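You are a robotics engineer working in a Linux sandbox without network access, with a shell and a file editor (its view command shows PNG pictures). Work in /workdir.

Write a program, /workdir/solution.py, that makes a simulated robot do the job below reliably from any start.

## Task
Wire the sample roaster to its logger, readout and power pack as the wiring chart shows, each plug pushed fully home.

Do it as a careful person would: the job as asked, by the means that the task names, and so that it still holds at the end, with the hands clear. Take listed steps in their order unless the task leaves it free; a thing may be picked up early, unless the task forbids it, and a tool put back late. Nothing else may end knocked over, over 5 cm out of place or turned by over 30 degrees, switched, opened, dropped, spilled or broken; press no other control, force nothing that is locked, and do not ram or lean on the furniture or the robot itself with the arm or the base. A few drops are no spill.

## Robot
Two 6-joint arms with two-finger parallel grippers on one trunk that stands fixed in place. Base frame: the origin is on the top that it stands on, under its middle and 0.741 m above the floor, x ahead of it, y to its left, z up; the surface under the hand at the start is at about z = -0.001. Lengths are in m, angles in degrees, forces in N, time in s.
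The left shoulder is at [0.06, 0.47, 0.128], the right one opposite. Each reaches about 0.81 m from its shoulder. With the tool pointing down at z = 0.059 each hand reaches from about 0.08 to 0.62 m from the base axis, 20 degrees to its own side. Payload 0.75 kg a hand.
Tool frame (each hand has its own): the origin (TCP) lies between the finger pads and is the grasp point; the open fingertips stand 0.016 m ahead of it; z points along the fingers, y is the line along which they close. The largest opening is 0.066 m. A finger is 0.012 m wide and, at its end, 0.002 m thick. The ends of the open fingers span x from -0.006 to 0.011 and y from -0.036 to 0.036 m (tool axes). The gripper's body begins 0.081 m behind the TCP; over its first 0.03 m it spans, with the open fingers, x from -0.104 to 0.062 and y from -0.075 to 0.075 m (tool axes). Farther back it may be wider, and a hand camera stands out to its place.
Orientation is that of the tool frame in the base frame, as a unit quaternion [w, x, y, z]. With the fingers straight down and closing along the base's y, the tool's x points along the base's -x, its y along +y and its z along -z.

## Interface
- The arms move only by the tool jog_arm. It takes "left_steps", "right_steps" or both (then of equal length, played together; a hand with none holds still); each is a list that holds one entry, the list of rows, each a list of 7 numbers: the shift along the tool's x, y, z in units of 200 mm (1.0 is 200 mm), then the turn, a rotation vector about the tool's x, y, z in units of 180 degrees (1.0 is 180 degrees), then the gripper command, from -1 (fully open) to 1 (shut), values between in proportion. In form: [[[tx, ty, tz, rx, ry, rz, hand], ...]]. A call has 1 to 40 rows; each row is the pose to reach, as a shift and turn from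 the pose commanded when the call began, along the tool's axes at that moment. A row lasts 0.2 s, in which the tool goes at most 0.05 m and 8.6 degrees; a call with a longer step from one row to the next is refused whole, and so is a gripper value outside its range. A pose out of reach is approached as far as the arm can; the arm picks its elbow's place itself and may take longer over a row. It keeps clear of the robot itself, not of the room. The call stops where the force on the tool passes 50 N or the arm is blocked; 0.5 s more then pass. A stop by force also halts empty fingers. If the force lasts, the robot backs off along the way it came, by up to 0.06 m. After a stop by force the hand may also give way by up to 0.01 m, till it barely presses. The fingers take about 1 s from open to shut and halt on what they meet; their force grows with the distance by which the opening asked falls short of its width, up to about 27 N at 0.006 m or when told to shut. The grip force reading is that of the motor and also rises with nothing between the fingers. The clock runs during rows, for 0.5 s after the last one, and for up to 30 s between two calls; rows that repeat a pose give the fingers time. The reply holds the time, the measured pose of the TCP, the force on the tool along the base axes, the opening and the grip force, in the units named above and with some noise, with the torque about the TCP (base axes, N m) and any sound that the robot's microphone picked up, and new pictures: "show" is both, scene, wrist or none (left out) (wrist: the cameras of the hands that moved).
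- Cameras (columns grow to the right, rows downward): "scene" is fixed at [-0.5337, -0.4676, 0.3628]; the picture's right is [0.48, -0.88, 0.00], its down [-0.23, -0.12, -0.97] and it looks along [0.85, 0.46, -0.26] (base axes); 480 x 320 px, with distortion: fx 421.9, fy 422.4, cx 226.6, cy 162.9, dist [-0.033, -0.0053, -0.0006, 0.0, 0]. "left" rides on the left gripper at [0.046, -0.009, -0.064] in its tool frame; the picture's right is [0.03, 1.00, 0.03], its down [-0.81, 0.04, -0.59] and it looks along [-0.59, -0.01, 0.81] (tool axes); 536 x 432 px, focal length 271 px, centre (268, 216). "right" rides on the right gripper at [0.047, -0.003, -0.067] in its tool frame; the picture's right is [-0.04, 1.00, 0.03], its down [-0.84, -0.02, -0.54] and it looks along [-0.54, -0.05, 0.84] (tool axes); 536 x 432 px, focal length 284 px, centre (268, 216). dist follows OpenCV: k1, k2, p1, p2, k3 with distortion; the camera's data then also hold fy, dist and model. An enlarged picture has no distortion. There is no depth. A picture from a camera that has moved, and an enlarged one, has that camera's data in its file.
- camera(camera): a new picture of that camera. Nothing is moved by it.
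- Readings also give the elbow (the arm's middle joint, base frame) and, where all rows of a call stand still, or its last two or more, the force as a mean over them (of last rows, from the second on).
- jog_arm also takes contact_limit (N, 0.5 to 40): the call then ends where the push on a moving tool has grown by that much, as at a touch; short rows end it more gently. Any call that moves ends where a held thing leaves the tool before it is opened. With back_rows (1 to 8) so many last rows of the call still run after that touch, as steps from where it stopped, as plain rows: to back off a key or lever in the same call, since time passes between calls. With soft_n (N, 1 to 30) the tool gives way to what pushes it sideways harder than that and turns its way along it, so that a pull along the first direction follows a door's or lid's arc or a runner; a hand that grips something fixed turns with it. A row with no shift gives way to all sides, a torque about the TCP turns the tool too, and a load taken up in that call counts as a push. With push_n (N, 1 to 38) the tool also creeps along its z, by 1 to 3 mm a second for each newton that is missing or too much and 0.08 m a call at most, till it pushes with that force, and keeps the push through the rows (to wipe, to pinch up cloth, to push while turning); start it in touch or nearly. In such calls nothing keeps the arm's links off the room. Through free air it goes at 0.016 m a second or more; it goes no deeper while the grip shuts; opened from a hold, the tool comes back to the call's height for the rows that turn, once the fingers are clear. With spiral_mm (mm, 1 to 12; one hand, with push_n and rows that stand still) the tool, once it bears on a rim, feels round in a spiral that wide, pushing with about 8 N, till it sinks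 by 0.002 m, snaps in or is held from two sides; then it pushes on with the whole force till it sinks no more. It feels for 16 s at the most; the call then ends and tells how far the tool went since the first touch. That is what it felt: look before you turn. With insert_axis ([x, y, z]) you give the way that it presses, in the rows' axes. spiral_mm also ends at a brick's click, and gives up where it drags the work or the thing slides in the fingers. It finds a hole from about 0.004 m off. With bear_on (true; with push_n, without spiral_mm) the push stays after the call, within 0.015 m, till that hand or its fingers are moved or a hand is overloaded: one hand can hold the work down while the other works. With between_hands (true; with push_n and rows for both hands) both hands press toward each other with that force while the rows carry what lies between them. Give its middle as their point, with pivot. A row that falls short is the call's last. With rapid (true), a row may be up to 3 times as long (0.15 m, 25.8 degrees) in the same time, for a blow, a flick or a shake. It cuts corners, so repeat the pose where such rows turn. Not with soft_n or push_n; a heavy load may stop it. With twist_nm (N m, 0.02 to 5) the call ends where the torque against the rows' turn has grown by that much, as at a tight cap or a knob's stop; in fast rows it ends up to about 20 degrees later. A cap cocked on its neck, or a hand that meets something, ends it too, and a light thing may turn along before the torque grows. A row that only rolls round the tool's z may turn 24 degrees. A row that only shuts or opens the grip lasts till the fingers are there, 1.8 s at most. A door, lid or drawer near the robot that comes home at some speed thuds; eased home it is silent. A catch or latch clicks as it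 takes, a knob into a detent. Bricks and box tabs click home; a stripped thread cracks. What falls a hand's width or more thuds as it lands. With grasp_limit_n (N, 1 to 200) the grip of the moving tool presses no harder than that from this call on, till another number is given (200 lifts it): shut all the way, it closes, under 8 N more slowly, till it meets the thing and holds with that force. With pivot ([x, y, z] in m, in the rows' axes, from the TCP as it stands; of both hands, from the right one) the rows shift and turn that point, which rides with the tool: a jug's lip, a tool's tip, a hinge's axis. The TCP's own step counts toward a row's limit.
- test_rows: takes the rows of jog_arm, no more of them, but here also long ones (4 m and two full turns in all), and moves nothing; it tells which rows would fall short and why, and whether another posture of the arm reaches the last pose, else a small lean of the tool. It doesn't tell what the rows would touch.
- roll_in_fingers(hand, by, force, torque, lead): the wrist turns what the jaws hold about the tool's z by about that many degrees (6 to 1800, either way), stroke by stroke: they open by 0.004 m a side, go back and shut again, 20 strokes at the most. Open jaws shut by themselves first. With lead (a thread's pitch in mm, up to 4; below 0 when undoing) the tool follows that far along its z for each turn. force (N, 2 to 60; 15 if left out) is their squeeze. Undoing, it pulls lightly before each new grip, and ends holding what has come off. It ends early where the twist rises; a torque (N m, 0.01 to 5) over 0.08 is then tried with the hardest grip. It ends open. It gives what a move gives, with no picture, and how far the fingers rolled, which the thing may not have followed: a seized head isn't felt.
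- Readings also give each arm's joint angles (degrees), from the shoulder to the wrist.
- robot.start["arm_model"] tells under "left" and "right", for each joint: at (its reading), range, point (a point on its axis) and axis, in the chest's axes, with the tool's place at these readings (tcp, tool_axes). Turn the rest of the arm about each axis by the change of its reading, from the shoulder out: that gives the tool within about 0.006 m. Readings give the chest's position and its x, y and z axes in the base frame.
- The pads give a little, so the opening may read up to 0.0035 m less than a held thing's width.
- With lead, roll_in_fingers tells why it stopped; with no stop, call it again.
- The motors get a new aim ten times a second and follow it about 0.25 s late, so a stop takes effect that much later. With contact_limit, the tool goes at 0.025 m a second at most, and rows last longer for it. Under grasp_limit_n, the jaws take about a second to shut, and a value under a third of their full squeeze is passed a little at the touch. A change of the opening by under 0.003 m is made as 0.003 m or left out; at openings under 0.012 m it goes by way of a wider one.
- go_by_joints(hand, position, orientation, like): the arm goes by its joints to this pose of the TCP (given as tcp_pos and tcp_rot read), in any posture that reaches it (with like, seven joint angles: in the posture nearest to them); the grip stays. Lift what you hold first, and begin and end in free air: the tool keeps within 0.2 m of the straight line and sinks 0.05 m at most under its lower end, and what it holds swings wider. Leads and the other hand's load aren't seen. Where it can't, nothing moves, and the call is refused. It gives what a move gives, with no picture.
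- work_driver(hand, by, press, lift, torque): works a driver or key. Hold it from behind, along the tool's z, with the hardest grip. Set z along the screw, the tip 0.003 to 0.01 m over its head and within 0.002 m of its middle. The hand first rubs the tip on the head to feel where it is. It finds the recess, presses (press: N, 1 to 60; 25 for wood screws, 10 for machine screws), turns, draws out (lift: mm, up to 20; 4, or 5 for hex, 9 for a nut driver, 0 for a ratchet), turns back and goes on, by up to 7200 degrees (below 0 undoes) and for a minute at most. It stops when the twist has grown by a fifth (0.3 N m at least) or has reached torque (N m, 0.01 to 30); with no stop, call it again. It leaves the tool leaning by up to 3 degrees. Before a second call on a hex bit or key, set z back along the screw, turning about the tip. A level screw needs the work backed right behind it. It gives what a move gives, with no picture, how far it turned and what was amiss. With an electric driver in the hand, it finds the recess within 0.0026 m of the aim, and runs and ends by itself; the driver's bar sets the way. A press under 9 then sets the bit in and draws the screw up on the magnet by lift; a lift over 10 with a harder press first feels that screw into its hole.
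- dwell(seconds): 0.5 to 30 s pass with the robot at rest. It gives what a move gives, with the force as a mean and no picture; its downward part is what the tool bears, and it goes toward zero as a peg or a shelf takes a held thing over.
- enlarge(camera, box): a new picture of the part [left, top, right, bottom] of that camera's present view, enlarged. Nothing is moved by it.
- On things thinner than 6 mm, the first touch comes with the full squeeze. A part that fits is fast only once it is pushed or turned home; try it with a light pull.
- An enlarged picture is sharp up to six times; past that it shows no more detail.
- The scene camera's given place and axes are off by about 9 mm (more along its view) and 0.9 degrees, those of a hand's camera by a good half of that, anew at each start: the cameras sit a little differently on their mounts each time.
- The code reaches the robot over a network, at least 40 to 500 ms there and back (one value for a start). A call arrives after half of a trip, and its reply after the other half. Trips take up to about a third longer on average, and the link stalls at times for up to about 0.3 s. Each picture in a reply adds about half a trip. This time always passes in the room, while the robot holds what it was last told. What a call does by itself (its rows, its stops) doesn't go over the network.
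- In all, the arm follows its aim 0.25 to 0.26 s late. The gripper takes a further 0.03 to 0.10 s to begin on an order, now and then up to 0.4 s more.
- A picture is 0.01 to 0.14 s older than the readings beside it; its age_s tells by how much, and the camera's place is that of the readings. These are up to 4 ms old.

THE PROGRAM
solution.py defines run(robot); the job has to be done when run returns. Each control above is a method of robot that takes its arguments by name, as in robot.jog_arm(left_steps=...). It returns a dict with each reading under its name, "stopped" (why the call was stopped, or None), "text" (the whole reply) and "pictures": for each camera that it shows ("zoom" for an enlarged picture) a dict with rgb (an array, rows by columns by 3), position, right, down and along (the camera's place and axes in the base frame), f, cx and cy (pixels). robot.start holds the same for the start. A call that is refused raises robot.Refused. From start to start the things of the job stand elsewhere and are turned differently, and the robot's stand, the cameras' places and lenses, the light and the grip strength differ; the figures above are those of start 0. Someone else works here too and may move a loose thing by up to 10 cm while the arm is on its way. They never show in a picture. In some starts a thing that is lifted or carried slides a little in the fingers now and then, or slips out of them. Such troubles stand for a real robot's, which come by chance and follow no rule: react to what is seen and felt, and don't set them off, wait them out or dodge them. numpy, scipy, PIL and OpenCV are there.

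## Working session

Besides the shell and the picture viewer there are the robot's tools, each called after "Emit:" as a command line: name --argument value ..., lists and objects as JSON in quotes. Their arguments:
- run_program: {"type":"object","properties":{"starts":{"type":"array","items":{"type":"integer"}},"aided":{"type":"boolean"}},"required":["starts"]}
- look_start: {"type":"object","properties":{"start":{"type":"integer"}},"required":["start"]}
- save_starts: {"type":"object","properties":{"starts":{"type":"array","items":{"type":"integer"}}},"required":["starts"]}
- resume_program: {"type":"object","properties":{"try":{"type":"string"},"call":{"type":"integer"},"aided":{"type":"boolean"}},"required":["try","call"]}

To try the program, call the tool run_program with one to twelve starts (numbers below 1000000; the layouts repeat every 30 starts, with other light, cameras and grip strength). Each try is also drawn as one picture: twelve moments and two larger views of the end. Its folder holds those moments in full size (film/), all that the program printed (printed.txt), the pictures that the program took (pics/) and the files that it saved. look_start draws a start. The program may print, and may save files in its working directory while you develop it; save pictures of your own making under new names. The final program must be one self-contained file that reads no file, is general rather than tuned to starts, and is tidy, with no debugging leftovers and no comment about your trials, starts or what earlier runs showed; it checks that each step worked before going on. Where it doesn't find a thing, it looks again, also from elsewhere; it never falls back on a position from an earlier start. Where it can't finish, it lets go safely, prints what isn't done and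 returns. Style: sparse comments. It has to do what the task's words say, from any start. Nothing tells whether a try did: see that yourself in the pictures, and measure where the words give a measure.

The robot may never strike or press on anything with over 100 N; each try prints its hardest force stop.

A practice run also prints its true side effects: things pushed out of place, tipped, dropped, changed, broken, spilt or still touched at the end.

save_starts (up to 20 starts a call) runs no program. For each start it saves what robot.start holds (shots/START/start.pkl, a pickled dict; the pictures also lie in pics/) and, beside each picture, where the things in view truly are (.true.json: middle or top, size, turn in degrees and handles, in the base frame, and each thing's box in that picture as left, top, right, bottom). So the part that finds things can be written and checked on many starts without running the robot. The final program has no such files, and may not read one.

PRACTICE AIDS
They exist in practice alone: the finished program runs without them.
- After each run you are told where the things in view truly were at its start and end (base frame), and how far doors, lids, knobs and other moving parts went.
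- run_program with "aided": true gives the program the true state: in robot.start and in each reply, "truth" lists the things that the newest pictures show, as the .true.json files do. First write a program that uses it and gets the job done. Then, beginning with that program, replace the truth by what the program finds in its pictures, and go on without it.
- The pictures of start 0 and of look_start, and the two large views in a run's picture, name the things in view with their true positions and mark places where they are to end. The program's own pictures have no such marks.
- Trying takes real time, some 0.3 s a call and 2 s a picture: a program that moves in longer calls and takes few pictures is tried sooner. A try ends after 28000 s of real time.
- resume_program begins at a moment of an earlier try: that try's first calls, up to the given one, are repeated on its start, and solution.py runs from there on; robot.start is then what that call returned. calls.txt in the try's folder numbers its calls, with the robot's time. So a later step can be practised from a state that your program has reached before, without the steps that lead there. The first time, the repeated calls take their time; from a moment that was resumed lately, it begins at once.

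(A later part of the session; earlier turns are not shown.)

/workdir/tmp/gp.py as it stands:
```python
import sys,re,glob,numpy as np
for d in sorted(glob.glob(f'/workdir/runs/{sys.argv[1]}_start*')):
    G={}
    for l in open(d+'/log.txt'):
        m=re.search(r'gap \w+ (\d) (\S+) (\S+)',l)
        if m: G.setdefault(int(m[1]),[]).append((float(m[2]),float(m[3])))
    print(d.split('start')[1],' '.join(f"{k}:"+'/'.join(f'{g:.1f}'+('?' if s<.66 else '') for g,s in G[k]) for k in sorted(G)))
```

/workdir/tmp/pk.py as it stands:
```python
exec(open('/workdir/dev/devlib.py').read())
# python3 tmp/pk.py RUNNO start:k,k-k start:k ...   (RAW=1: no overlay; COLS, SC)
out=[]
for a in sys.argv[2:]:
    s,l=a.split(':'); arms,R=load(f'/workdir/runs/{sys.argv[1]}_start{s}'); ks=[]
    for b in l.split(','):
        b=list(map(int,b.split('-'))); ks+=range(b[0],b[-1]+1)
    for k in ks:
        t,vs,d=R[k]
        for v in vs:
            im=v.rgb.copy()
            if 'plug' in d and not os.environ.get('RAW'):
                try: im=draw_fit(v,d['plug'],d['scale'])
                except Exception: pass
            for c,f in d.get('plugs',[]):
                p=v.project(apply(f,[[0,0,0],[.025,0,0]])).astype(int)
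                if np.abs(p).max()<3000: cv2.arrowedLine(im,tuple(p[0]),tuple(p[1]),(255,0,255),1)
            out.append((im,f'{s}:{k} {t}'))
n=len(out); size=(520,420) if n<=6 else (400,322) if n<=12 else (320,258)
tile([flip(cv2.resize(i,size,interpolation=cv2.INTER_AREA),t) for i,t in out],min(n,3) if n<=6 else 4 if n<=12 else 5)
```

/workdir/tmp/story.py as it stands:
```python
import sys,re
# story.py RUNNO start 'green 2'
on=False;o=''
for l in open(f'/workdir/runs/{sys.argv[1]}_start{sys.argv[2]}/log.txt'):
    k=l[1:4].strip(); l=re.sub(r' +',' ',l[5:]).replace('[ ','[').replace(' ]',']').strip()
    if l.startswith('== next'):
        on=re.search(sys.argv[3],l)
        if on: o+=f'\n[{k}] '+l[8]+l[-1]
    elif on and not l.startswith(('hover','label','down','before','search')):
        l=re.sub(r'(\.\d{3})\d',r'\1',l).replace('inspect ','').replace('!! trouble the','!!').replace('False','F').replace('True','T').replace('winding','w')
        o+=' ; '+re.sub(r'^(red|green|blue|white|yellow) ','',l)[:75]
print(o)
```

Emit:
run_program --starts '[162,163,164,165,166,167,168,169,170,171,172,173]'

```text
start 162: the program ran to its end; ended at 875 s after 472 calls; force stops 0; side effects: none; picture: runs/023_start162/film.png
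truly, at the start (base frame, m): red lead middle [0.313, 0.054, 0.001]; red plug middle [0.388, 0.274, 0.004], turned -27.0 degrees; red plug middle [0.2, -0.146, 0.004], turned 132.0 degrees; yellow lead middle [0.209, 0.081, 0.0]; yellow plug middle [0.29, 0.299, 0.004], turned -32.0 degrees; yellow plug middle [0.162, -0.143, 0.004], turned -169.0 degrees; green lead middle [0.373, -0.1, 0.0]; green plug middle [0.393, 0.08, 0.004], turned 15.0 degrees; green plug middle [0.325, -0.269, 0.004], turned -174.0 degrees; blue lead middle [0.307, -0.2, 0.0]; blue plug middle [0.326, -0.03, 0.004], turned -5.0 degrees; blue plug middle [0.247, -0.352, 0.004], turned 134.0 degrees; white lead middle [0.28, -0.055, 0.0]; white plug middle [0.271, 0.138, 0.004], turned -11.0 degrees; white plug middle [0.278, -0.247, 0.004], turned 161.0 degrees; wiring chart middle [0.553, -0.203, 0.164], turned -102.0 degrees
truly, at the end (base frame, m): red lead middle [0.321, 0.106, 0.013]; red plug middle [0.451, 0.222, 0.03], turned -100.0 degrees; red plug middle [0.401, -0.039, 0.03], turned -100.0 degrees; yellow lead middle [0.313, 0.072, 0.013]; yellow plug middle [0.441, 0.17, 0.03], turned -100.0 degrees; yellow plug middle [0.394, -0.081, 0.03], turned -100.0 degrees; green lead middle [0.322, 0.078, 0.013]; green plug middle [0.432, 0.118, 0.03], turned -100.0 degrees; green plug middle [0.409, 0.002, 0.03], turned -100.0 degrees; blue lead middle [0.287, -0.195, 0.014]; blue plug middle [0.384, -0.122, 0.03], turned -100.0 degrees; blue plug middle [0.355, -0.287, 0.03], turned -100.0 degrees; white lead middle [0.273, -0.263, 0.013]; white plug middle [0.376, -0.164, 0.03], turned -98.0 degrees; white plug middle [0.332, -0.414, 0.03], turned -104.0 degrees; tube cap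 middle [0.265, 0.428, 0.006], turned -126.0 degrees

start 163: the program ran to its end; ended at 816 s after 448 calls; force stops 1, the hardest at 51 N; side effects: none; picture: runs/023_start163/film.png
truly, at the start (base frame, m): red lead middle [0.351, 0.009, -0.007]; red plug middle [0.361, 0.242, -0.004], turned -1.0 degrees; red plug middle [0.317, -0.221, -0.003], turned 161.0 degrees; yellow lead middle [0.157, -0.119, -0.008]; yellow plug middle [0.108, 0.108, -0.004], turned 14.0 degrees; yellow plug middle [0.206, -0.342, -0.004], turned -145.0 degrees; green lead middle [0.459, -0.047, -0.008]; green plug middle [0.456, 0.146, -0.004], turned -3.0 degrees; green plug middle [0.453, -0.239, -0.004], turned 163.0 degrees; blue lead middle [0.392, -0.135, -0.008]; blue plug middle [0.383, 0.036, -0.004], turned 3.0 degrees; blue plug middle [0.399, -0.305, -0.004], turned -177.0 degrees; white lead middle [0.322, -0.241, -0.008]; white plug middle [0.327, -0.042, -0.004], turned 8.0 degrees; white plug middle [0.303, -0.436, -0.004], turned -165.0 degrees; wiring chart middle [0.649, -0.105, 0.153], turned -85.0 degrees
truly, at the end (base frame, m): red lead middle [0.349, 0.118, 0.004]; red plug middle [0.462, -0.008, 0.022], turned -86.0 degrees; yellow lead middle [0.35, 0.077, 0.004]; yellow plug middle [0.465, -0.049, 0.021], turned -86.0 degrees; green lead middle [0.357, 0.085, 0.004]; blue lead middle [0.389, -0.18, 0.005]; blue plug middle [0.466, -0.089, 0.021], turned -86.0 degrees; blue plug middle [0.478, -0.258, 0.021], turned -86.0 degrees; white lead middle [0.393, -0.267, 0.005]; white plug middle [0.469, -0.13, 0.021], turned -86.0 degrees; white plug middle [0.488, -0.388, 0.021], turned -86.0 degrees; tube cap middle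 [0.233, 0.359, -0.003], turned -130.0 degrees; tube cap middle [0.301, 0.356, -0.003], turned -78.0 degrees; tube cap middle [0.289, 0.497, -0.003], turned -48.0 degrees; tube cap middle [0.18, 0.479, -0.003], turned -46.0 degrees; tube cap middle [0.339, 0.467, -0.003], turned -66.0 degrees

start 164: the program ran to its end; ended at 1004 s after 563 calls; force stops 0; side effects: none; picture: runs/023_start164/film.png
truly, at the start (base frame, m): red lead middle [0.271, -0.129, 0.002]; red plug middle [0.337, 0.094, 0.006], turned -11.0 degrees; red plug middle [0.222, -0.354, 0.006], turned -177.0 degrees; yellow lead middle [0.188, -0.039, 0.002]; yellow plug middle [0.217, 0.183, 0.006], turned 13.0 degrees; yellow plug middle [0.078, -0.239, 0.006], turned 150.0 degrees; green lead middle [0.367, -0.017, 0.002]; green plug middle [0.41, 0.172, 0.006], turned -13.0 degrees; green plug middle [0.323, -0.208, 0.006], turned 167.0 degrees; blue lead middle [0.36, -0.124, 0.004]; blue plug middle [0.347, 0.047, 0.006], turned 0.0 degrees; blue plug middle [0.359, -0.294, 0.006], turned 168.0 degrees; white lead middle [0.271, -0.028, 0.003]; white plug middle [0.327, 0.157, 0.006], turned -34.0 degrees; white plug middle [0.283, -0.227, 0.006], turned -171.0 degrees; wiring chart middle [0.564, -0.194, 0.166], turned -101.0 degrees
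truly, at the end (base frame, m): red lead middle [0.317, 0.112, 0.014]; red plug middle [0.448, 0.225, 0.034], turned -98.0 degrees; yellow lead middle [0.377, 0.101, 0.028]; yellow plug middle [0.439, 0.172, 0.034], turned -101.0 degrees; yellow plug middle [0.393, -0.079, 0.034], turned -102.0 degrees; green lead middle [0.4, 0.139, 0.033]; green plug middle [0.429, 0.118, 0.034], turned -102.0 degrees; green plug middle [0.409, 0.008, 0.034], turned -102.0 degrees; blue lead middle [0.285, -0.189, 0.016]; blue plug middle [0.383, -0.122, 0.034], turned -100.0 degrees; blue plug middle [0.354, -0.286, 0.034], turned -100.0 degrees; white lead middle [0.266, -0.278, 0.017]; white plug middle [0.331, -0.414, 0.034], turned -100.0 degrees; wiring chart middle [0.564, -0.194, 0.166], turned -101.0 degrees

start 165: the program ran to its end; ended at 926 s after 516 calls; force stops 1, the hardest at 54 N; side effects: none; picture: runs/023_start165/film.png
truly, at the start (base frame, m): red lead middle [0.317, 0.159, -0.002]; red plug middle [0.424, 0.363, 0.002], turned -24.0 degrees; red plug middle [0.303, -0.043, 0.002], turned -130.0 degrees; yellow lead middle [0.151, -0.033, -0.002]; yellow plug middle [0.176, 0.176, 0.002], turned -51.0 degrees; yellow plug middle [0.115, -0.238, 0.002], turned 132.0 degrees; green lead middle [0.385, 0.063, -0.001]; green plug middle [0.423, 0.251, 0.002], turned -21.0 degrees; green plug middle [0.378, -0.131, 0.002], turned 179.0 degrees; blue lead middle [0.362, -0.068, 0.0]; blue plug middle [0.431, 0.09, 0.002], turned -23.0 degrees; blue plug middle [0.277, -0.216, 0.002], turned 142.0 degrees; white lead middle [0.343, -0.174, -0.001]; white plug middle [0.33, 0.024, 0.002], turned 8.0 degrees; white plug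 middle [0.282, -0.356, 0.002], turned 138.0 degrees; wiring chart middle [0.619, -0.075, 0.147], turned -94.0 degrees
truly, at the end (base frame, m): red lead middle [0.339, 0.182, 0.01]; red plug middle [0.45, 0.305, 0.028], turned -91.0 degrees; red plug middle [0.441, 0.04, 0.028], turned -92.0 degrees; yellow lead middle [0.336, 0.13, 0.01]; yellow plug middle [0.449, 0.252, 0.028], turned -92.0 degrees; yellow plug middle [0.44, -0.003, 0.028], turned -91.0 degrees; green lead middle [0.344, 0.145, 0.011]; green plug middle [0.448, 0.199, 0.028], turned -92.0 degrees; green plug middle [0.443, 0.082, 0.028], turned -91.0 degrees; blue lead middle [0.351, -0.126, 0.014]; blue plug middle [0.437, -0.045, 0.028], turned -93.0 degrees; blue plug middle [0.432, -0.213, 0.028], turned -91.0 degrees; white lead middle [0.348, -0.213, 0.008]; white plug middle [0.436, -0.088, 0.027], turned -92.0 degrees; white plug middle [0.429, -0.342, 0.028], turned -92.0 degrees; tube cap middle [0.299, 0.409, 0.003], turned -108.0 degrees

start 166: the program ran to its end; ended at 907 s after 446 calls; force stops 3, the hardest at 51 N; side effects: none; picture: runs/023_start166/film.png
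truly, at the start (base frame, m): red lead middle [0.321, -0.066, -0.004]; red plug middle [0.348, 0.16, 0.0], turned -25.0 degrees; red plug middle [0.304, -0.292, 0.0], turned 152.0 degrees; yellow lead middle [0.208, -0.018, -0.004]; yellow plug middle [0.235, 0.194, 0.0], turned -30.0 degrees; yellow plug middle [0.182, -0.211, 0.0], turned 117.0 degrees; green lead middle [0.411, -0.046, -0.004]; green plug middle [0.453, 0.132, 0.0], turned 6.0 degrees; green plug middle [0.416, -0.175, 0.0], turned -113.0 degrees; blue lead middle [0.342, -0.135, -0.001]; blue plug middle [0.404, 0.019, 0.0], turned -26.0 degrees; blue plug middle [0.349, -0.297, 0.001], turned -157.0 degrees; white lead middle [0.251, -0.204, -0.004]; white plug middle [0.283, -0.005, 0.0], turned -9.0 degrees; white plug middle [0.219, -0.404, 0.0], turned 171.0 degrees; wiring chart middle [0.62, -0.148, 0.149], turned -100.0 degrees
truly, at the end (base frame, m): red lead middle [0.362, 0.137, 0.008]; red plug middle [0.488, 0.251, 0.027], turned -98.0 degrees; red plug middle [0.449, -0.012, 0.027], turned -98.0 degrees; yellow lead middle [0.354, 0.089, 0.009]; yellow plug middle [0.48, 0.198, 0.027], turned -98.0 degrees; yellow plug middle [0.443, -0.055, 0.027], turned -98.0 degrees; green lead middle [0.366, 0.103, 0.01]; green plug middle [0.473, 0.145, 0.027], turned -98.0 degrees; green plug middle [0.455, 0.03, 0.027], turned -97.0 degrees; blue lead middle [0.34, -0.167, 0.01]; blue plug middle [0.435, -0.097, 0.027], turned -98.0 degrees; blue plug middle [0.412, -0.262, 0.027], turned -98.0 degrees; white lead middle [0.325, -0.257, 0.012]; white plug middle [0.429, -0.139, 0.028], turned -98.0 degrees; white plug middle [0.394, -0.391, 0.027], turned -98.0 degrees

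start 167: the program ran to its end; ended at 772 s after 431 calls; force stops 0; side effects: none; picture: runs/023_start167/film.png
truly, at the start (base frame, m): red lead middle [0.262, 0.023, 0.001]; red plug middle [0.218, 0.233, 0.005], turned 52.0 degrees; red plug middle [0.22, -0.204, 0.005], turned 173.0 degrees; yellow plug middle [0.149, -0.17, 0.005], turned -132.0 degrees; green lead middle [0.365, -0.032, 0.001]; green plug middle [0.388, 0.156, 0.005], turned 0.0 degrees; green plug middle [0.327, -0.22, 0.005], turned 166.0 degrees; blue lead middle [0.287, -0.135, 0.001]; blue plug middle [0.319, 0.033, 0.005], turned -7.0 degrees; blue plug middle [0.242, -0.295, 0.005], turned -179.0 degrees; white lead middle [0.244, -0.088, 0.004]; white plug middle [0.2, 0.083, 0.005], turned 48.0 degrees; white plug middle [0.185, -0.27, 0.005], turned 163.0 degrees; wiring chart middle [0.554, -0.176, 0.165], turned -98.0 degrees; tube cap middle [0.343, 0.359, 0.006], turned -87.0 degrees; tube cap middle [0.42, 0.385, 0.006], turned -112.0 degrees
truly, at the end (base frame, m): red lead middle [0.304, 0.124, 0.013]; red plug middle [0.429, 0.237, 0.031], turned -98.0 degrees; yellow lead middle [0.295, 0.076, 0.013]; yellow plug middle [0.421, 0.185, 0.031], turned -98.0 degrees; yellow plug middle [0.384, -0.067, 0.032], turned -98.0 degrees; green lead middle [0.308, 0.096, 0.014]; green plug middle [0.414, 0.133, 0.031], turned -98.0 degrees; blue lead middle [0.284, -0.178, 0.015]; blue plug middle [0.376, -0.109, 0.032], turned -98.0 degrees; blue plug middle [0.353, -0.275, 0.031], turned -98.0 degrees; white lead middle [0.268, -0.276, 0.015]; white plug middle [0.371, -0.151, 0.032], turned -98.0 degrees; white plug middle [0.336, -0.404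, 0.031], turned -98.0 degrees; tube cap middle [0.198, 0.412, 0.006], turned -43.0 degrees; tube cap middle [0.325, 0.436, 0.006], turned -110.0 degrees; tube cap middle [0.242, 0.509, 0.006], turned -45.0 degrees

start 168: the program ran to its end; ended at 886 s after 480 calls; force stops 0; side effects: none; picture: runs/023_start168/film.png
truly, at the start (base frame, m): red lead middle [0.3, -0.057, -0.002]; red plug middle [0.339, 0.152, 0.001], turned -41.0 degrees; red plug middle [0.332, -0.282, 0.001], turned 177.0 degrees; yellow lead middle [0.216, -0.087, -0.001]; yellow plug middle [0.354, 0.093, 0.001], turned -63.0 degrees; yellow plug middle [0.094, -0.281, 0.001], turned 150.0 degrees; green lead middle [0.368, -0.005, -0.003]; green plug middle [0.455, 0.15, 0.001], turned -50.0 degrees; green plug middle [0.379, -0.18, 0.001], turned 172.0 degrees; blue lead middle [0.3, -0.214, -0.002]; blue plug middle [0.393, -0.075, 0.002], turned -43.0 degrees; blue plug middle [0.259, -0.376, 0.001], turned 172.0 degrees; white lead middle [0.217, -0.239, -0.003]; white plug middle [0.208, -0.04, 0.001], turned -13.0 degrees; white plug middle [0.193, -0.435, 0.001], turned 170.0 degrees; wiring chart middle [0.554, -0.27, 0.15], turned -105.0 degrees
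truly, at the end (base frame, m): red lead middle [0.341, 0.082, 0.009]; red plug middle [0.478, 0.191, 0.026], turned -104.0 degrees; red plug middle [0.408, -0.066, 0.026], turned -104.0 degrees; yellow lead middle [0.327, 0.049, 0.009]; yellow plug middle [0.465, 0.141, 0.026], turned -104.0 degrees; yellow plug middle [0.398, -0.106, 0.027], turned -104.0 degrees; green lead middle [0.337, 0.045, 0.011]; green plug middle [0.452, 0.091, 0.027], turned -104.0 degrees; green plug middle [0.419, -0.025, 0.027], turned -105.0 degrees; blue lead middle [0.286, -0.204, 0.01]; blue plug middle [0.386, -0.145, 0.026], turned -104.0 degrees; blue plug middle [0.344, -0.308, 0.027], turned -105.0 degrees; white lead middle [0.26, -0.293, 0.01]; white plug middle [0.376, -0.185, 0.027], turned -105.0 degrees; white plug middle [0.312, -0.435, 0.026], turned -104.0 degrees; wiring chart middle [0.554, -0.27, 0.15], turned -105.0 degrees

start 169: the program ran to its end; ended at 858 s after 481 calls; force stops 1, the hardest at 52 N; side effects: none; picture: runs/023_start169/film.png
truly, at the start (base frame, m): red lead middle [0.273, 0.048, -0.003]; red plug middle [0.347, 0.268, 0.001], turned -26.0 degrees; red plug middle [0.223, -0.18, 0.001], turned 172.0 degrees; yellow lead middle [0.306, -0.108, -0.002]; yellow plug middle [0.354, 0.119, 0.001], turned -4.0 degrees; yellow plug middle [0.251, -0.335, 0.001], turned 168.0 degrees; green lead middle [0.314, -0.073, -0.003]; green plug middle [0.318, 0.121, 0.001], turned -5.0 degrees; green plug middle [0.303, -0.267, 0.001], turned 171.0 degrees; blue lead middle [0.328, -0.194, -0.001]; blue plug middle [0.292, -0.029, 0.002], turned 16.0 degrees; blue plug middle [0.335, -0.356, 0.001], turned 167.0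 degrees; white lead middle [0.151, -0.026, -0.003]; white plug middle [0.076, 0.157, 0.001], turned 39.0 degrees; white plug middle [0.209, -0.218, 0.001], turned -154.0 degrees; wiring chart middle [0.582, -0.2, 0.157], turned -96.0 degrees
truly, at the end (base frame, m): red lead middle [0.333, 0.107, 0.008]; red plug middle [0.441, 0.237, 0.028], turned -96.0 degrees; red plug middle [0.411, -0.027, 0.028], turned -96.0 degrees; yellow lead middle [0.314, 0.063, 0.008]; yellow plug middle [0.436, 0.183, 0.028], turned -96.0 degrees; yellow plug middle [0.406, -0.07, 0.028], turned -96.0 degrees; green lead middle [0.321, 0.077, 0.01]; green plug middle [0.43, 0.13, 0.028], turned -96.0 degrees; green plug middle [0.416, 0.015, 0.028], turned -96.0 degrees; blue lead middle [0.336, -0.151, 0.02]; blue plug middle [0.399, -0.111, 0.028], turned -99.0 degrees; blue plug middle [0.381, -0.277, 0.028], turned -100.0 degrees; white lead middle [0.296, -0.281, 0.01]; white plug middle [0.395, -0.155, 0.028], turned -96.0 degrees; white plug middle [0.368, -0.408, 0.028], turned -96.0 degrees; tube cap middle [0.256, 0.455, 0.002], turned -150.0 degrees

start 170: the program ran to its end; ended at 708 s after 425 calls; force stops 0; side effects: none; picture: runs/023_start170/film.png
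truly, at the start (base frame, m): red lead middle [0.363, 0.021, -0.004]; red plug middle [0.449, 0.218, -0.001], turned -64.0 degrees; red plug middle [0.315, -0.206, 0.0], turned 168.0 degrees; yellow lead middle [0.287, 0.025, -0.005]; yellow plug middle [0.348, 0.233, -0.001], turned -51.0 degrees; yellow plug middle [0.21, -0.17, -0.001], turned 124.0 degrees; green lead middle [0.363, -0.104, -0.003]; green plug middle [0.331, 0.086, -0.001], turned 5.0 degrees; green plug middle [0.398, -0.294, -0.001], turned -173.0 degrees; blue lead middle [0.455, -0.257, -0.004]; blue plug middle [0.434, -0.092, -0.001], turned 24.0 degrees; blue plug middle [0.46, -0.426, -0.001], turned -167.0 degrees; white lead middle [0.333, -0.189, -0.005]; white plug middle [0.31, 0.01, -0.001], turned 2.0 degrees; white plug middle [0.374, -0.386, -0.001], turned -167.0 degrees; wiring chart middle [0.647, -0.174, 0.158], turned -90.0 degrees
truly, at the end (base frame, m): red lead middle [0.363, 0.089, 0.006]; red plug middle [0.473, 0.219, 0.025], turned -90.0 degrees; red plug middle [0.466, -0.046, 0.025], turned -91.0 degrees; yellow lead middle [0.361, 0.048, 0.007]; yellow plug middle [0.472, 0.168, 0.025], turned -90.0 degrees; yellow plug middle [0.466, -0.087, 0.025], turned -90.0 degrees; green lead middle [0.368, 0.058, 0.008]; green plug middle [0.472, 0.116, 0.025], turned -91.0 degrees; green plug middle [0.466, -0.005, 0.025], turned -90.0 degrees; blue lead middle [0.38, -0.214, 0.009]; blue plug middle [0.463, -0.128, 0.025], turned -90.0 degrees; blue plug middle [0.462, -0.297, 0.025], turned -90.0 degrees; white lead middle [0.377, -0.301, 0.01]; white plug middle [0.463, -0.169, 0.025], turned -91.0 degrees; white plug middle [0.461, -0.427, 0.025], turned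 -91.0 degrees; tube cap middle [0.195, 0.438, 0.0], turned -35.0 degrees

start 171: the program ran to its end; ended at 890 s after 504 calls; force stops 0; side effects: none; picture: runs/023_start171/film.png
truly, at the start (base frame, m): red lead middle [0.361, 0.071, -0.007]; red plug middle [0.378, 0.303, -0.003], turned -2.0 degrees; red plug middle [0.348, -0.162, -0.003], turned 177.0 degrees; yellow lead middle [0.184, -0.042, -0.007]; yellow plug middle [0.213, 0.157, -0.003], turned 50.0 degrees; yellow plug middle [0.17, -0.252, -0.003], turned -147.0 degrees; green lead middle [0.391, -0.071, -0.005]; green plug middle [0.311, 0.105, -0.003], turned 26.0 degrees; green plug middle [0.447, -0.256, -0.002], turned -170.0 degrees; blue lead middle [0.437, -0.16, -0.006]; blue plug middle [0.446, 0.007, -0.003], turned -17.0 degrees; blue plug middle [0.478, -0.324, -0.003], turned -162.0 degrees; white lead middle [0.268, -0.174, -0.007]; white plug middle [0.248, 0.001, -0.003], turned -28.0 degrees; white plug middle [0.363, -0.343, -0.003], turned -168.0 degrees; wiring chart middle [0.645, -0.105, 0.157], turned -83.0 degrees
truly, at the end (base frame, m): red lead middle [0.329, 0.122, 0.004]; red plug middle [0.421, 0.265, 0.023], turned -83.0 degrees; red plug middle [0.449, 0.001, 0.023], turned -83.0 degrees; yellow lead middle [0.332, 0.081, 0.007]; yellow plug middle [0.427, 0.212, 0.023], turned -83.0 degrees; yellow plug middle [0.454, -0.042, 0.023], turned -82.0 degrees; green lead middle [0.337, 0.103, 0.009]; green plug middle [0.433, 0.16, 0.023], turned -84.0 degrees; green plug middle [0.444, 0.043, 0.024], turned -83.0 degrees; blue lead middle [0.387, -0.16, 0.005]; blue plug middle [0.456, -0.084, 0.023], turned -84.0 degrees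; blue plug middle [0.475, -0.25, 0.023], turned -84.0 degrees; white lead middle [0.394, -0.269, 0.004]; white plug middle [0.461, -0.126, 0.024], turned -83.0 degrees; white plug middle [0.49, -0.379, 0.023], turned -84.0 degrees; tube cap middle [0.26, 0.434, -0.002], turned -75.0 degrees

start 172: the program ran to its end; ended at 841 s after 446 calls; force stops 0; side effects: none; picture: runs/023_start172/film.png
truly, at the start (base frame, m): red lead middle [0.281, 0.119, -0.007]; red plug middle [0.387, 0.299, -0.003], turned -78.0 degrees; red plug middle [0.27, -0.111, -0.003], turned -172.0 degrees; yellow lead middle [0.189, 0.037, -0.007]; yellow plug middle [0.261, 0.235, -0.003], turned -72.0 degrees; yellow plug middle [0.217, -0.19, -0.003], turned -158.0 degrees; green lead middle [0.324, -0.066, -0.007]; green plug middle [0.383, 0.119, -0.003], turned -17.0 degrees; green plug middle [0.266, -0.252, -0.003], turned 163.0 degrees; blue lead middle [0.382, -0.182, -0.007]; blue plug middle [0.382, -0.014, -0.003], turned -4.0 degrees; blue plug middle [0.41, -0.348, -0.003], turned -174.0 degrees; white lead middle [0.365, -0.16, -0.004]; white plug middle [0.305, 0.017, -0.002], turned 47.0 degrees; white plug middle [0.311, -0.34, -0.003], turned 136.0 degrees; wiring chart middle [0.605, -0.152, 0.157], turned -94.0 degrees
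truly, at the end (base frame, m): red lead middle [0.335, 0.125, 0.006]; red plug middle [0.452, 0.252, 0.024], turned -94.0 degrees; red plug middle [0.431, -0.012, 0.024], turned -94.0 degrees; yellow lead middle [0.331, 0.083, 0.006]; yellow plug middle [0.448, 0.2, 0.024], turned -94.0 degrees; green lead middle [0.336, 0.095, 0.007]; green plug middle [0.445, 0.147, 0.024], turned -94.0 degrees; green plug middle [0.434, 0.03, 0.024], turned -95.0 degrees; blue lead middle [0.334, -0.173, 0.007]; blue plug middle [0.423, -0.096, 0.024], turned -94.0 degrees; blue plug middle [0.411, -0.264, 0.024], turned -94.0 degrees; white lead middle [0.326, -0.262, 0.008]; white plug middle [0.42, -0.139, 0.024], turned -95.0 degrees; white plug middle [0.403, -0.394, 0.024], turned -94.0 degrees; tube cap middle [0.208, 0.4, -0.002], turned -96.0 degrees; tube cap middle [0.199, 0.46, -0.002], turned -131.0 degrees

start 173: the program ran to its end; ended at 830 s after 450 calls; force stops 0; side effects: none; picture: runs/023_start173/film.png
truly, at the start (base frame, m): red lead middle [0.283, -0.054, -0.007]; red plug middle [0.297, 0.18, -0.003], turned -3.0 degrees; red plug middle [0.27, -0.288, -0.003], turned 176.0 degrees; yellow lead middle [0.168, -0.105, -0.007]; yellow plug middle [0.149, 0.123, -0.003], turned 7.0 degrees; green lead middle [0.373, -0.129, -0.007]; green plug middle [0.318, 0.05, -0.003], turned 35.0 degrees; green plug middle [0.37, -0.322, -0.003], turned 179.0 degrees; blue lead middle [0.319, -0.23, -0.005]; blue plug middle [0.33, -0.058, -0.003], turned -3.0 degrees; blue plug middle [0.309, -0.401, -0.002], turned 178.0 degrees; white lead middle [0.31, -0.309, -0.006]; white plug middle [0.243, -0.12, -0.003], turned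 17.0 degrees; white plug middle [0.387, -0.496, -0.003], turned -161.0 degrees; tube cap middle [0.376, 0.361, -0.001], turned -96.0 degrees; tube cap middle [0.455, 0.351, -0.001], turned -102.0 degrees
truly, at the end (base frame, m): red lead middle [0.319, 0.024, 0.005]; red plug middle [0.43, 0.153, 0.024], turned -91.0 degrees; red plug middle [0.424, -0.113, 0.024], turned -91.0 degrees; yellow lead middle [0.317, -0.021, 0.006]; yellow plug middle [0.429, 0.099, 0.024], turned -91.0 degrees; yellow plug middle [0.423, -0.156, 0.024], turned -91.0 degrees; green lead middle [0.325, -0.008, 0.007]; green plug middle [0.428, 0.045, 0.024], turned -91.0 degrees; green plug middle [0.425, -0.07, 0.024], turned -91.0 degrees; blue lead middle [0.333, -0.281, 0.007]; blue plug middle [0.42, -0.199, 0.024], turned -91.0 degrees; blue plug middle [0.416, -0.365, 0.024], turned -93.0 degrees; white lead middle [0.329, -0.372, 0.008]; white plug middle [0.419, -0.242, 0.024], turned -91.0 degrees; white plug middle [0.414, -0.496, 0.024], turned -91.0 degrees; tube cap middle [0.166, 0.391, -0.001], turned -140.0 degrees
```

```bash
cd /workdir && mkdir -p old/dev_v6 && cp dev/*.py old/dev_v6/; python3 -W ignore tmp/ov.py 023 | cut -c1-400; python3 -W ignore tmp/gp.py 023 | cut -c1-200; cat runs/023_*/printed.txt | head
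```

```text
162: r0. g2L g2. g3L g3. b8L r4. w9.s w7. b8T[!82 r-notthere] b8. b6. y1. y5.(body) ++++++++++
163: g2P g2. g3. b8. b6. w9. w7^[!58 wait-r] r0. r4. w7. y1L y1. y5. ++++++++++
164: b8P w9T w9.sss r0[!39 notdown]ss b8. b6. g2[!61 hoverfit] g2R g2R g2. g3^T g3. y1.s y5. w7. r0?....s r4.(body) ++++++++++
165:s r0.(behind) b8Ls b8. b6^[!42 wait-g] w9. w7. g2[!61 hoverfit] g2. g3[!75 notdown] g3[!80 notdown] g3T g3. b6. r4. y1.(behind)[~115left]s y5. ++++++++++
166: b8. b6. g2R g2. g3^T g3. r0.s r4. w9.. w7. y1. y5. ++++++++++
167: g2L g2. g3. b8. r0Ls b6. r0. r4. w9.ss w7. y1.s y5. ++++++++++
168: b8. w9T w9. b6^[!38 wait-r] w7^[!40 wait-y] r0.s b6^T r4. g2L b6. g2. g3^T g3. y1.. y5. w7.. ++++++++++
169: b8. r0. r4^T r4. b6. g2. y1T y1. g3^T g3P g3. y5. w9..s w7. ++++++++++
170:ss g2.s b8P b8. g3. b6.. r0. r4. w9. w7. y1. y5L y5. ++++++++++
171: g2[!18 notdown] g2L w9... r0. b8. b6. r4. g2. g3^T g3^T g3. w7. y1L y1.s y5. ++++++++++
172: b8P b8. r0. b6. w9. r4T r4.. y1. y5.. g2. g3.. w7. ++++++++++
173:s g2. g3. b8. w9. w7^[!48 wait-r] b6. r0. r4. w7. y1L y1[!86 hoverfit] y1.s y5L y5. ++++++++++
162 0:-0.1/0.0 1:0.0/0.1 2:-0.1/-0.1 3:-0.1/0.3 4:0.1/0.1 5:0.0 6:-0.0/0.1 7:-0.1/0.8 8:0.1/0.1 9:-0.0/1.0/0.5
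163 0:-0.1/0.1 1:-0.1/0.0 2:-0.1/0.1 3:0.0/0.5 4:0.1/0.2 5:0.2 6:0.3/0.2 7:0.3/0.3 8:0.1/0.2 9:-0.2/0.1
164 0:0.3/0.4 1:-0.1/0.1 2:-0.1/0.2 3:0.5/0.9/0.9 4:0.0 5:0.3/0.3 6:-0.2/-0.1 7:0.2/0.2 8:-0.1/-0.1 9:-0.1/-0.1
165 0:6.6/0.9/0.9 1:3.9/0.4/0.3 2:-0.1/0.0 3:0.6/0.6 4:0.2/0.4 5:0.2 6:0.5/0.4 7:0.2/0.6 8:0.4/0.4 9:0.1/0.2
166 0:-0.2/-0.0 1:0.2/0.1 2:-0.1/0.2 3:0.5/0.8 4:0.2/0.5 5:0.0 6:0.3/0.5 7:-0.0/0.0 8:0.1/0.6 9:0.1/0.3
167 0:0.1/0.2 1:0.2/0.4 2:0.1/0.2 3:0.4/0.4 4:0.3/0.4 5:0.0 6:-0.1/-0.0 7:0.1/0.0 8:-0.1/-0.1 9:0.0/0.1
168 0:0.0/0.1 1:0.2/0.2 2:-0.0/0.1 3:0.4/0.5 4:0.2/0.3 5:-0.0/-0.1 6:0.2/0.3 7:0.0 8:0.4/0.4 9:0.0/0.2
169 0:-0.0/0.1 1:0.0/0.1 2:0.2/0.3 3:0.5/0.5 4:-0.1/0.3 5:-0.1/-0.0 6:-0.3/0.3 7:-0.0 8:-0.1/0.5 9:0.2/0.2
170 0:-0.1/0.0 1:-0.1/0.1 2:-0.2/-0.0 3:-0.1/-0.0 4:0.3/0.3 5:-0.1 6:0.2/0.3 7:0.1/0.2 8:0.3/0.4 9:-0.1/-0.3
171 0:-0.3/-0.2 1:-0.1/-0.1 2:-0.2/0.1 3:0.2/0.4 4:0.3/0.4 5:0.2 6:-0.0/0.1 7:0.0/0.1 8:0.1/0.0 9:-0.0/0.0
172 0:-0.1/0.0 1:-0.2/0.1 2:-0.0/0.3 3:0.1/0.3 4:-0.2/0.1 5:0.1/0.1 6:-0.2/-0.0 7:0.1 8:-0.1/-0.1 9:0.1/0.1
173 0:-0.1/-0.0 1:0.1/0.2 2:0.2/0.4 3:-0.1/-0.1 4:-0.2/-0.1 5:-0.1 6:-0.2/-0.2 7:0.1/0.0 8:-0.0/0.2 9:0.1/0.1
```

View /workdir/runs/023_start164/film.png

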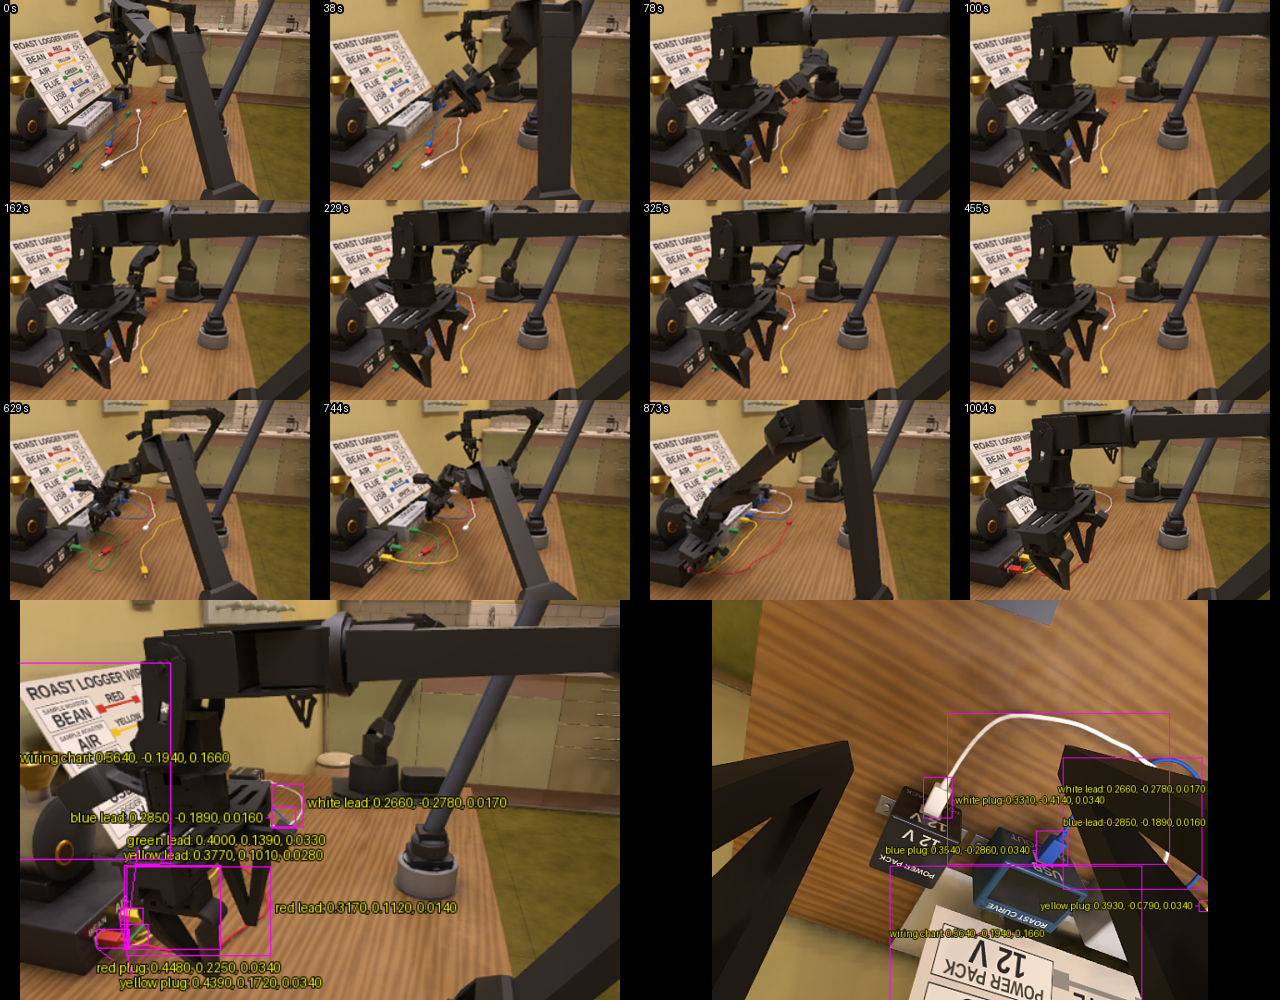

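```bash
cd /workdir && python3 tmp/story.py 023 164 'red' | sed 's/ f \[[^;]*;//g' | cut -c1-2200; python3 tmp/story.py 023 165 'red 0|yellow 1' | sed 's/ f \[[^;]*;//g'| cut -c1-1200;  python3 tmp/story.py 023 162 'blue 8' | cut -c1-400; grep -n "gap" runs/023_start164/log.txt | tail -12 | cut -c1-90
```

```text
[35] r0 ; [0.337 0.089 0.006] 79 0.97 d [-0.1 0.007] ; grip 0.24 left 35 0 F w 90 hind 0.054 ; miss [-1.4 -1.7 4.] ; !! fingers do not get down beside the red plug
[114] r0 ; [0.347 0.087 0.006] 56 0.97 d [-0.09 0.007] ; grip 0.48 left 25 -0.004 F w 67 hind 0.0 ; miss [-1. -0. -0.1] ; shut 15.2 roll 0.0 ; held [-1.8 -0.1 18.9] [-0.9 0.2 -0.] 0.97 ; sight None 0.27 ; advance [0.3 -3.6 0.1] for 0.1 -0.0 -0.0 ; advance [0.9 -2.8 -0.3] for 0.3 0.0 -0.1 ; advance [0.9 -2.3 0.7] for 0.6 0.0 -0.2 ; held [-1.6 -0.2 18.9] [-1.5 0.6 0.4] 0.94 ; sight [-0. -0.63 -0.04] 0.95 ; advance [1.1 0.1 -0.3] for 0.0 -0.0 0.0 ; press 10 [6.5 -0.8 -0.3] ; press 10.0 [10.3 -1. -0.1] ; press 10.0 [12.1 -1.3 -0.5] ; press 17.5 [14.4 -1.2 -0.3] * ; ~ 879.4 ['stopped in row 13 (left hand): the arm was blocked (hand on somet ; home 25.0 [29.1 0.1 7.5] * ; gap red 0 0.35 0.98 left tilt -0.8 2.2
[125] r4 ; [0.226 -0.130 0.006] -97 0.98 d [-0.169 0.007] ; grip 0.02 right 25 0 F w -87 hind 0.0 ; miss [-0.5 0. 0.1] ; shut 15.2 roll 0.0 ; held [1.9 0.5 17.8] [-0.3 -4.8 -0.6] 1.0 ; sight [0. -0.29 -0.24] 0.96 ; advance [0.8 0.7 0.1] for 0.1 0.0 -0.0 ; press 10 [7.9 -0.2 0.5] ; press 10.0 [8.7 0. 0.4] ; press 17.5 [13.4 -0.5 0.3] * ; ~ 934.9 ['stopped in row 6 (right hand): the arm was blocked; one'] ; home 25.0 [13.5 -0.4 0.1] * ; gap red 4 0.02 1.0 right tilt 0.3 -0.7 ; gap yellow 1 0.07 0.99 left tilt -1.5 -0.6 ; gap green 3 0.93 0.99 left tilt -2.1 -2.2 ; regrip -0.005 16.2 ; shove 14 [-4.8 -0.2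 -0.8] T ; ~ 964.2 ['stopped in row 6 (left hand): the arm was blocked; one'] ; shove 23 [-4.8 -0.2 -0.9] T ; ~ 966.8 ['stopped in row 6 (left hand): the arm was blocked; one'] ; shove 31 [-4.4 -0.4 -1.2] T ; gap green 3 0.88 0.98 left tilt -2.3 -2.0 ; gap yellow 5 0.28 1.0 right tilt -0.6 -1.4 ; gap blue 6 -0.06 1.0 right tilt 0.4 0.2 ; gap white 7 0.19 1.0 right tilt -1.2 0.1 ; gap blue 8 -0.05 1.0 right tilt -0.6 0.2 ; gap white 9 -0.06 1.0 right tilt 0.7 0.4 ; gap red 0 0.38 0.98 left tilt -0.9 2.3 ; gap green 2 0.2 1.0 left tilt -0.2 -1.9 ; RESULT ++++++++++

[15] r0 ; [0.428 0.357 0.000] 66 0.98 d [-0.042 0.007] ; grip 0.19 left 30 0 F w 68 hind 0.0 ; miss [0.3 0.3 0.4] ; shut 15.2 roll -0.0 ; held [3. 0.1 17.8] [-0. -0.6 0.] 1.0 ; sight [0. 0.14 0.2] 0.98 ; advance [1.4 -0.1 0.6] for 0.0 -0.0 -0.0 ; press 10 [6.9 0.5 3.1] ; press 10.0 [8.7 0.2 2.4] ; press 17.5 [22.2 0.4 7.] ; held [14.1 0.7 13.7] [1.7 3. 1.6] 0.74 ; gap red 0 6.59 1.0 left tilt 1.0 1.8 ; regrip -0.02124010851436193 5.6 ; shove 14 [-17.2 -1.1 -1.8] F ; shove 23 [-13.6 0. -0.9] T ; ~ 170.1 ['stopped in row 7 (left hand): the force on the tool passed its li ; shove 31 [-13.5 -0.1 -0.6] T ; gap red 0 0.94 1.0 left tilt -0.3 1.4
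[107] y1 ; [0.178 0.173 0.001] 38 1.0 d [-0.284 0.007] ; grip 0.1 left 35 0 F w 41 hind 0.0 ; miss [0.4 0.6 0.5] ; shut 15.2 roll 0.01 ; held [3.8 0.2 18.3] [0.1 -0.2 0.6] 1.0 ; sight [0. 0.28 0.07] 0.98 ; advance [1. -0.4 0.7] for 0.1 0.0 -0.1 ; press 10 [6. 0.6 2.9] ; press 10.0 [9.2 0.4 2.5] ; press 10.0 [11.6 0.4 1.4] ; press 17.5 [15.2 0.3 2.] ; press 17.5 [17.7 0.2 2.] ; held [12. 0.2 13.5] [0.6 3.5 -0.8] 0.94 ; gap yellow 1 3.94 1.0 left tilt -3.5 -0.9 ; regrip -0.02124010851436193 5.6 ; shove 14 [-17.4 -0.2 -1.4] T ; ~ 787.9 ['stopped in row 2 (left hand): the held thing left the tool; one'] ; shove 23 [-14.7 -0.7 2.1] T ; shove 31 [11.7 11.9 17.2] T ; gap yellow 1 0.39 1.0 left tilt 0.0 0.4

[48] b8 ; [0.246 -0.352 0.005] -136 0.94 d [-0.11 0.006] ; grip 1.29 right 20 0 T w -125 hind 0.0 ; miss [-0.1 0.1 0.2] ; shut 15.2 roll -0.01 ; spot ready -128 0 0 ; lay down [0.256 -0.317 0.005] -11
[77] b8 ; [0.269 -0.365 0.005] -60 0.83 d [-0.086 0.006] ; tow 0.26 25 right [-0.151 0.053 0.] beyond 0.0 ; aside 63 -0.5 0.0141571906354515 ; cord 2.7 ; ~ 593.6 ["stopped in row 9 (right hand): the force on the tool changed by a ; !! right arm did not get where it was sent
[84] b8 ; [0.219 -0.367 0.005] -88 0.93 d [-0.134 0.007] ; grip 0.02 right 25 0 F w -77 hind 0.0 ; miss [1.3 0. 0.1] ; shut 15.0 roll -0.0 ; held [4.4 -0. 16.9] [-0.8 -1. -0.8] 0.97 ; sight [0. 0.14 -0.19] 0.98 ; advance [1.7 -0.5 0.] for 0.1 -0.0 -0.0 ; f [-12. -1. 0.] [12. 6. -8.] [26. 9. -7.] ; press 10 [6.7 -0.4 0.1] ; f [-17. -2. 4.] [16. 8. -11.] [27. 9. -7.] ; press 10.0 [9.4 -0.3 0.] * ; f
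253:[122]   gap red 0 0.35 0.98 left tilt -0.8 2.2
276:[131]   gap red 4 0.02 1.0 right tilt 0.3 -0.7
278:[132]   gap yellow 1 0.07 0.99 left tilt -1.5 -0.6
280:[133]   gap green 3 0.93 0.99 left tilt -2.1 -2.2
292:[134]   gap green 3 0.88 0.98 left tilt -2.3 -2.0
294:[135]   gap yellow 5 0.28 1.0 right tilt -0.6 -1.4
296:[136]   gap blue 6 -0.06 1.0 right tilt 0.4 0.2
298:[137]   gap white 7 0.19 1.0 right tilt -1.2 0.1
300:[138]   gap blue 8 -0.05 1.0 right tilt -0.6 0.2
302:[139]   gap white 9 -0.06 1.0 right tilt 0.7 0.4
304:[140]   gap red 0 0.38 0.98 left tilt -0.9 2.3
306:[141]   gap green 2 0.2 1.0 left tilt -0.2 -1.9
```

```bash
cd /workdir && python3 -W ignore tmp/pk.py 023 164:113-114,119,121-125,132-134,140
```

```text
(no output)
```

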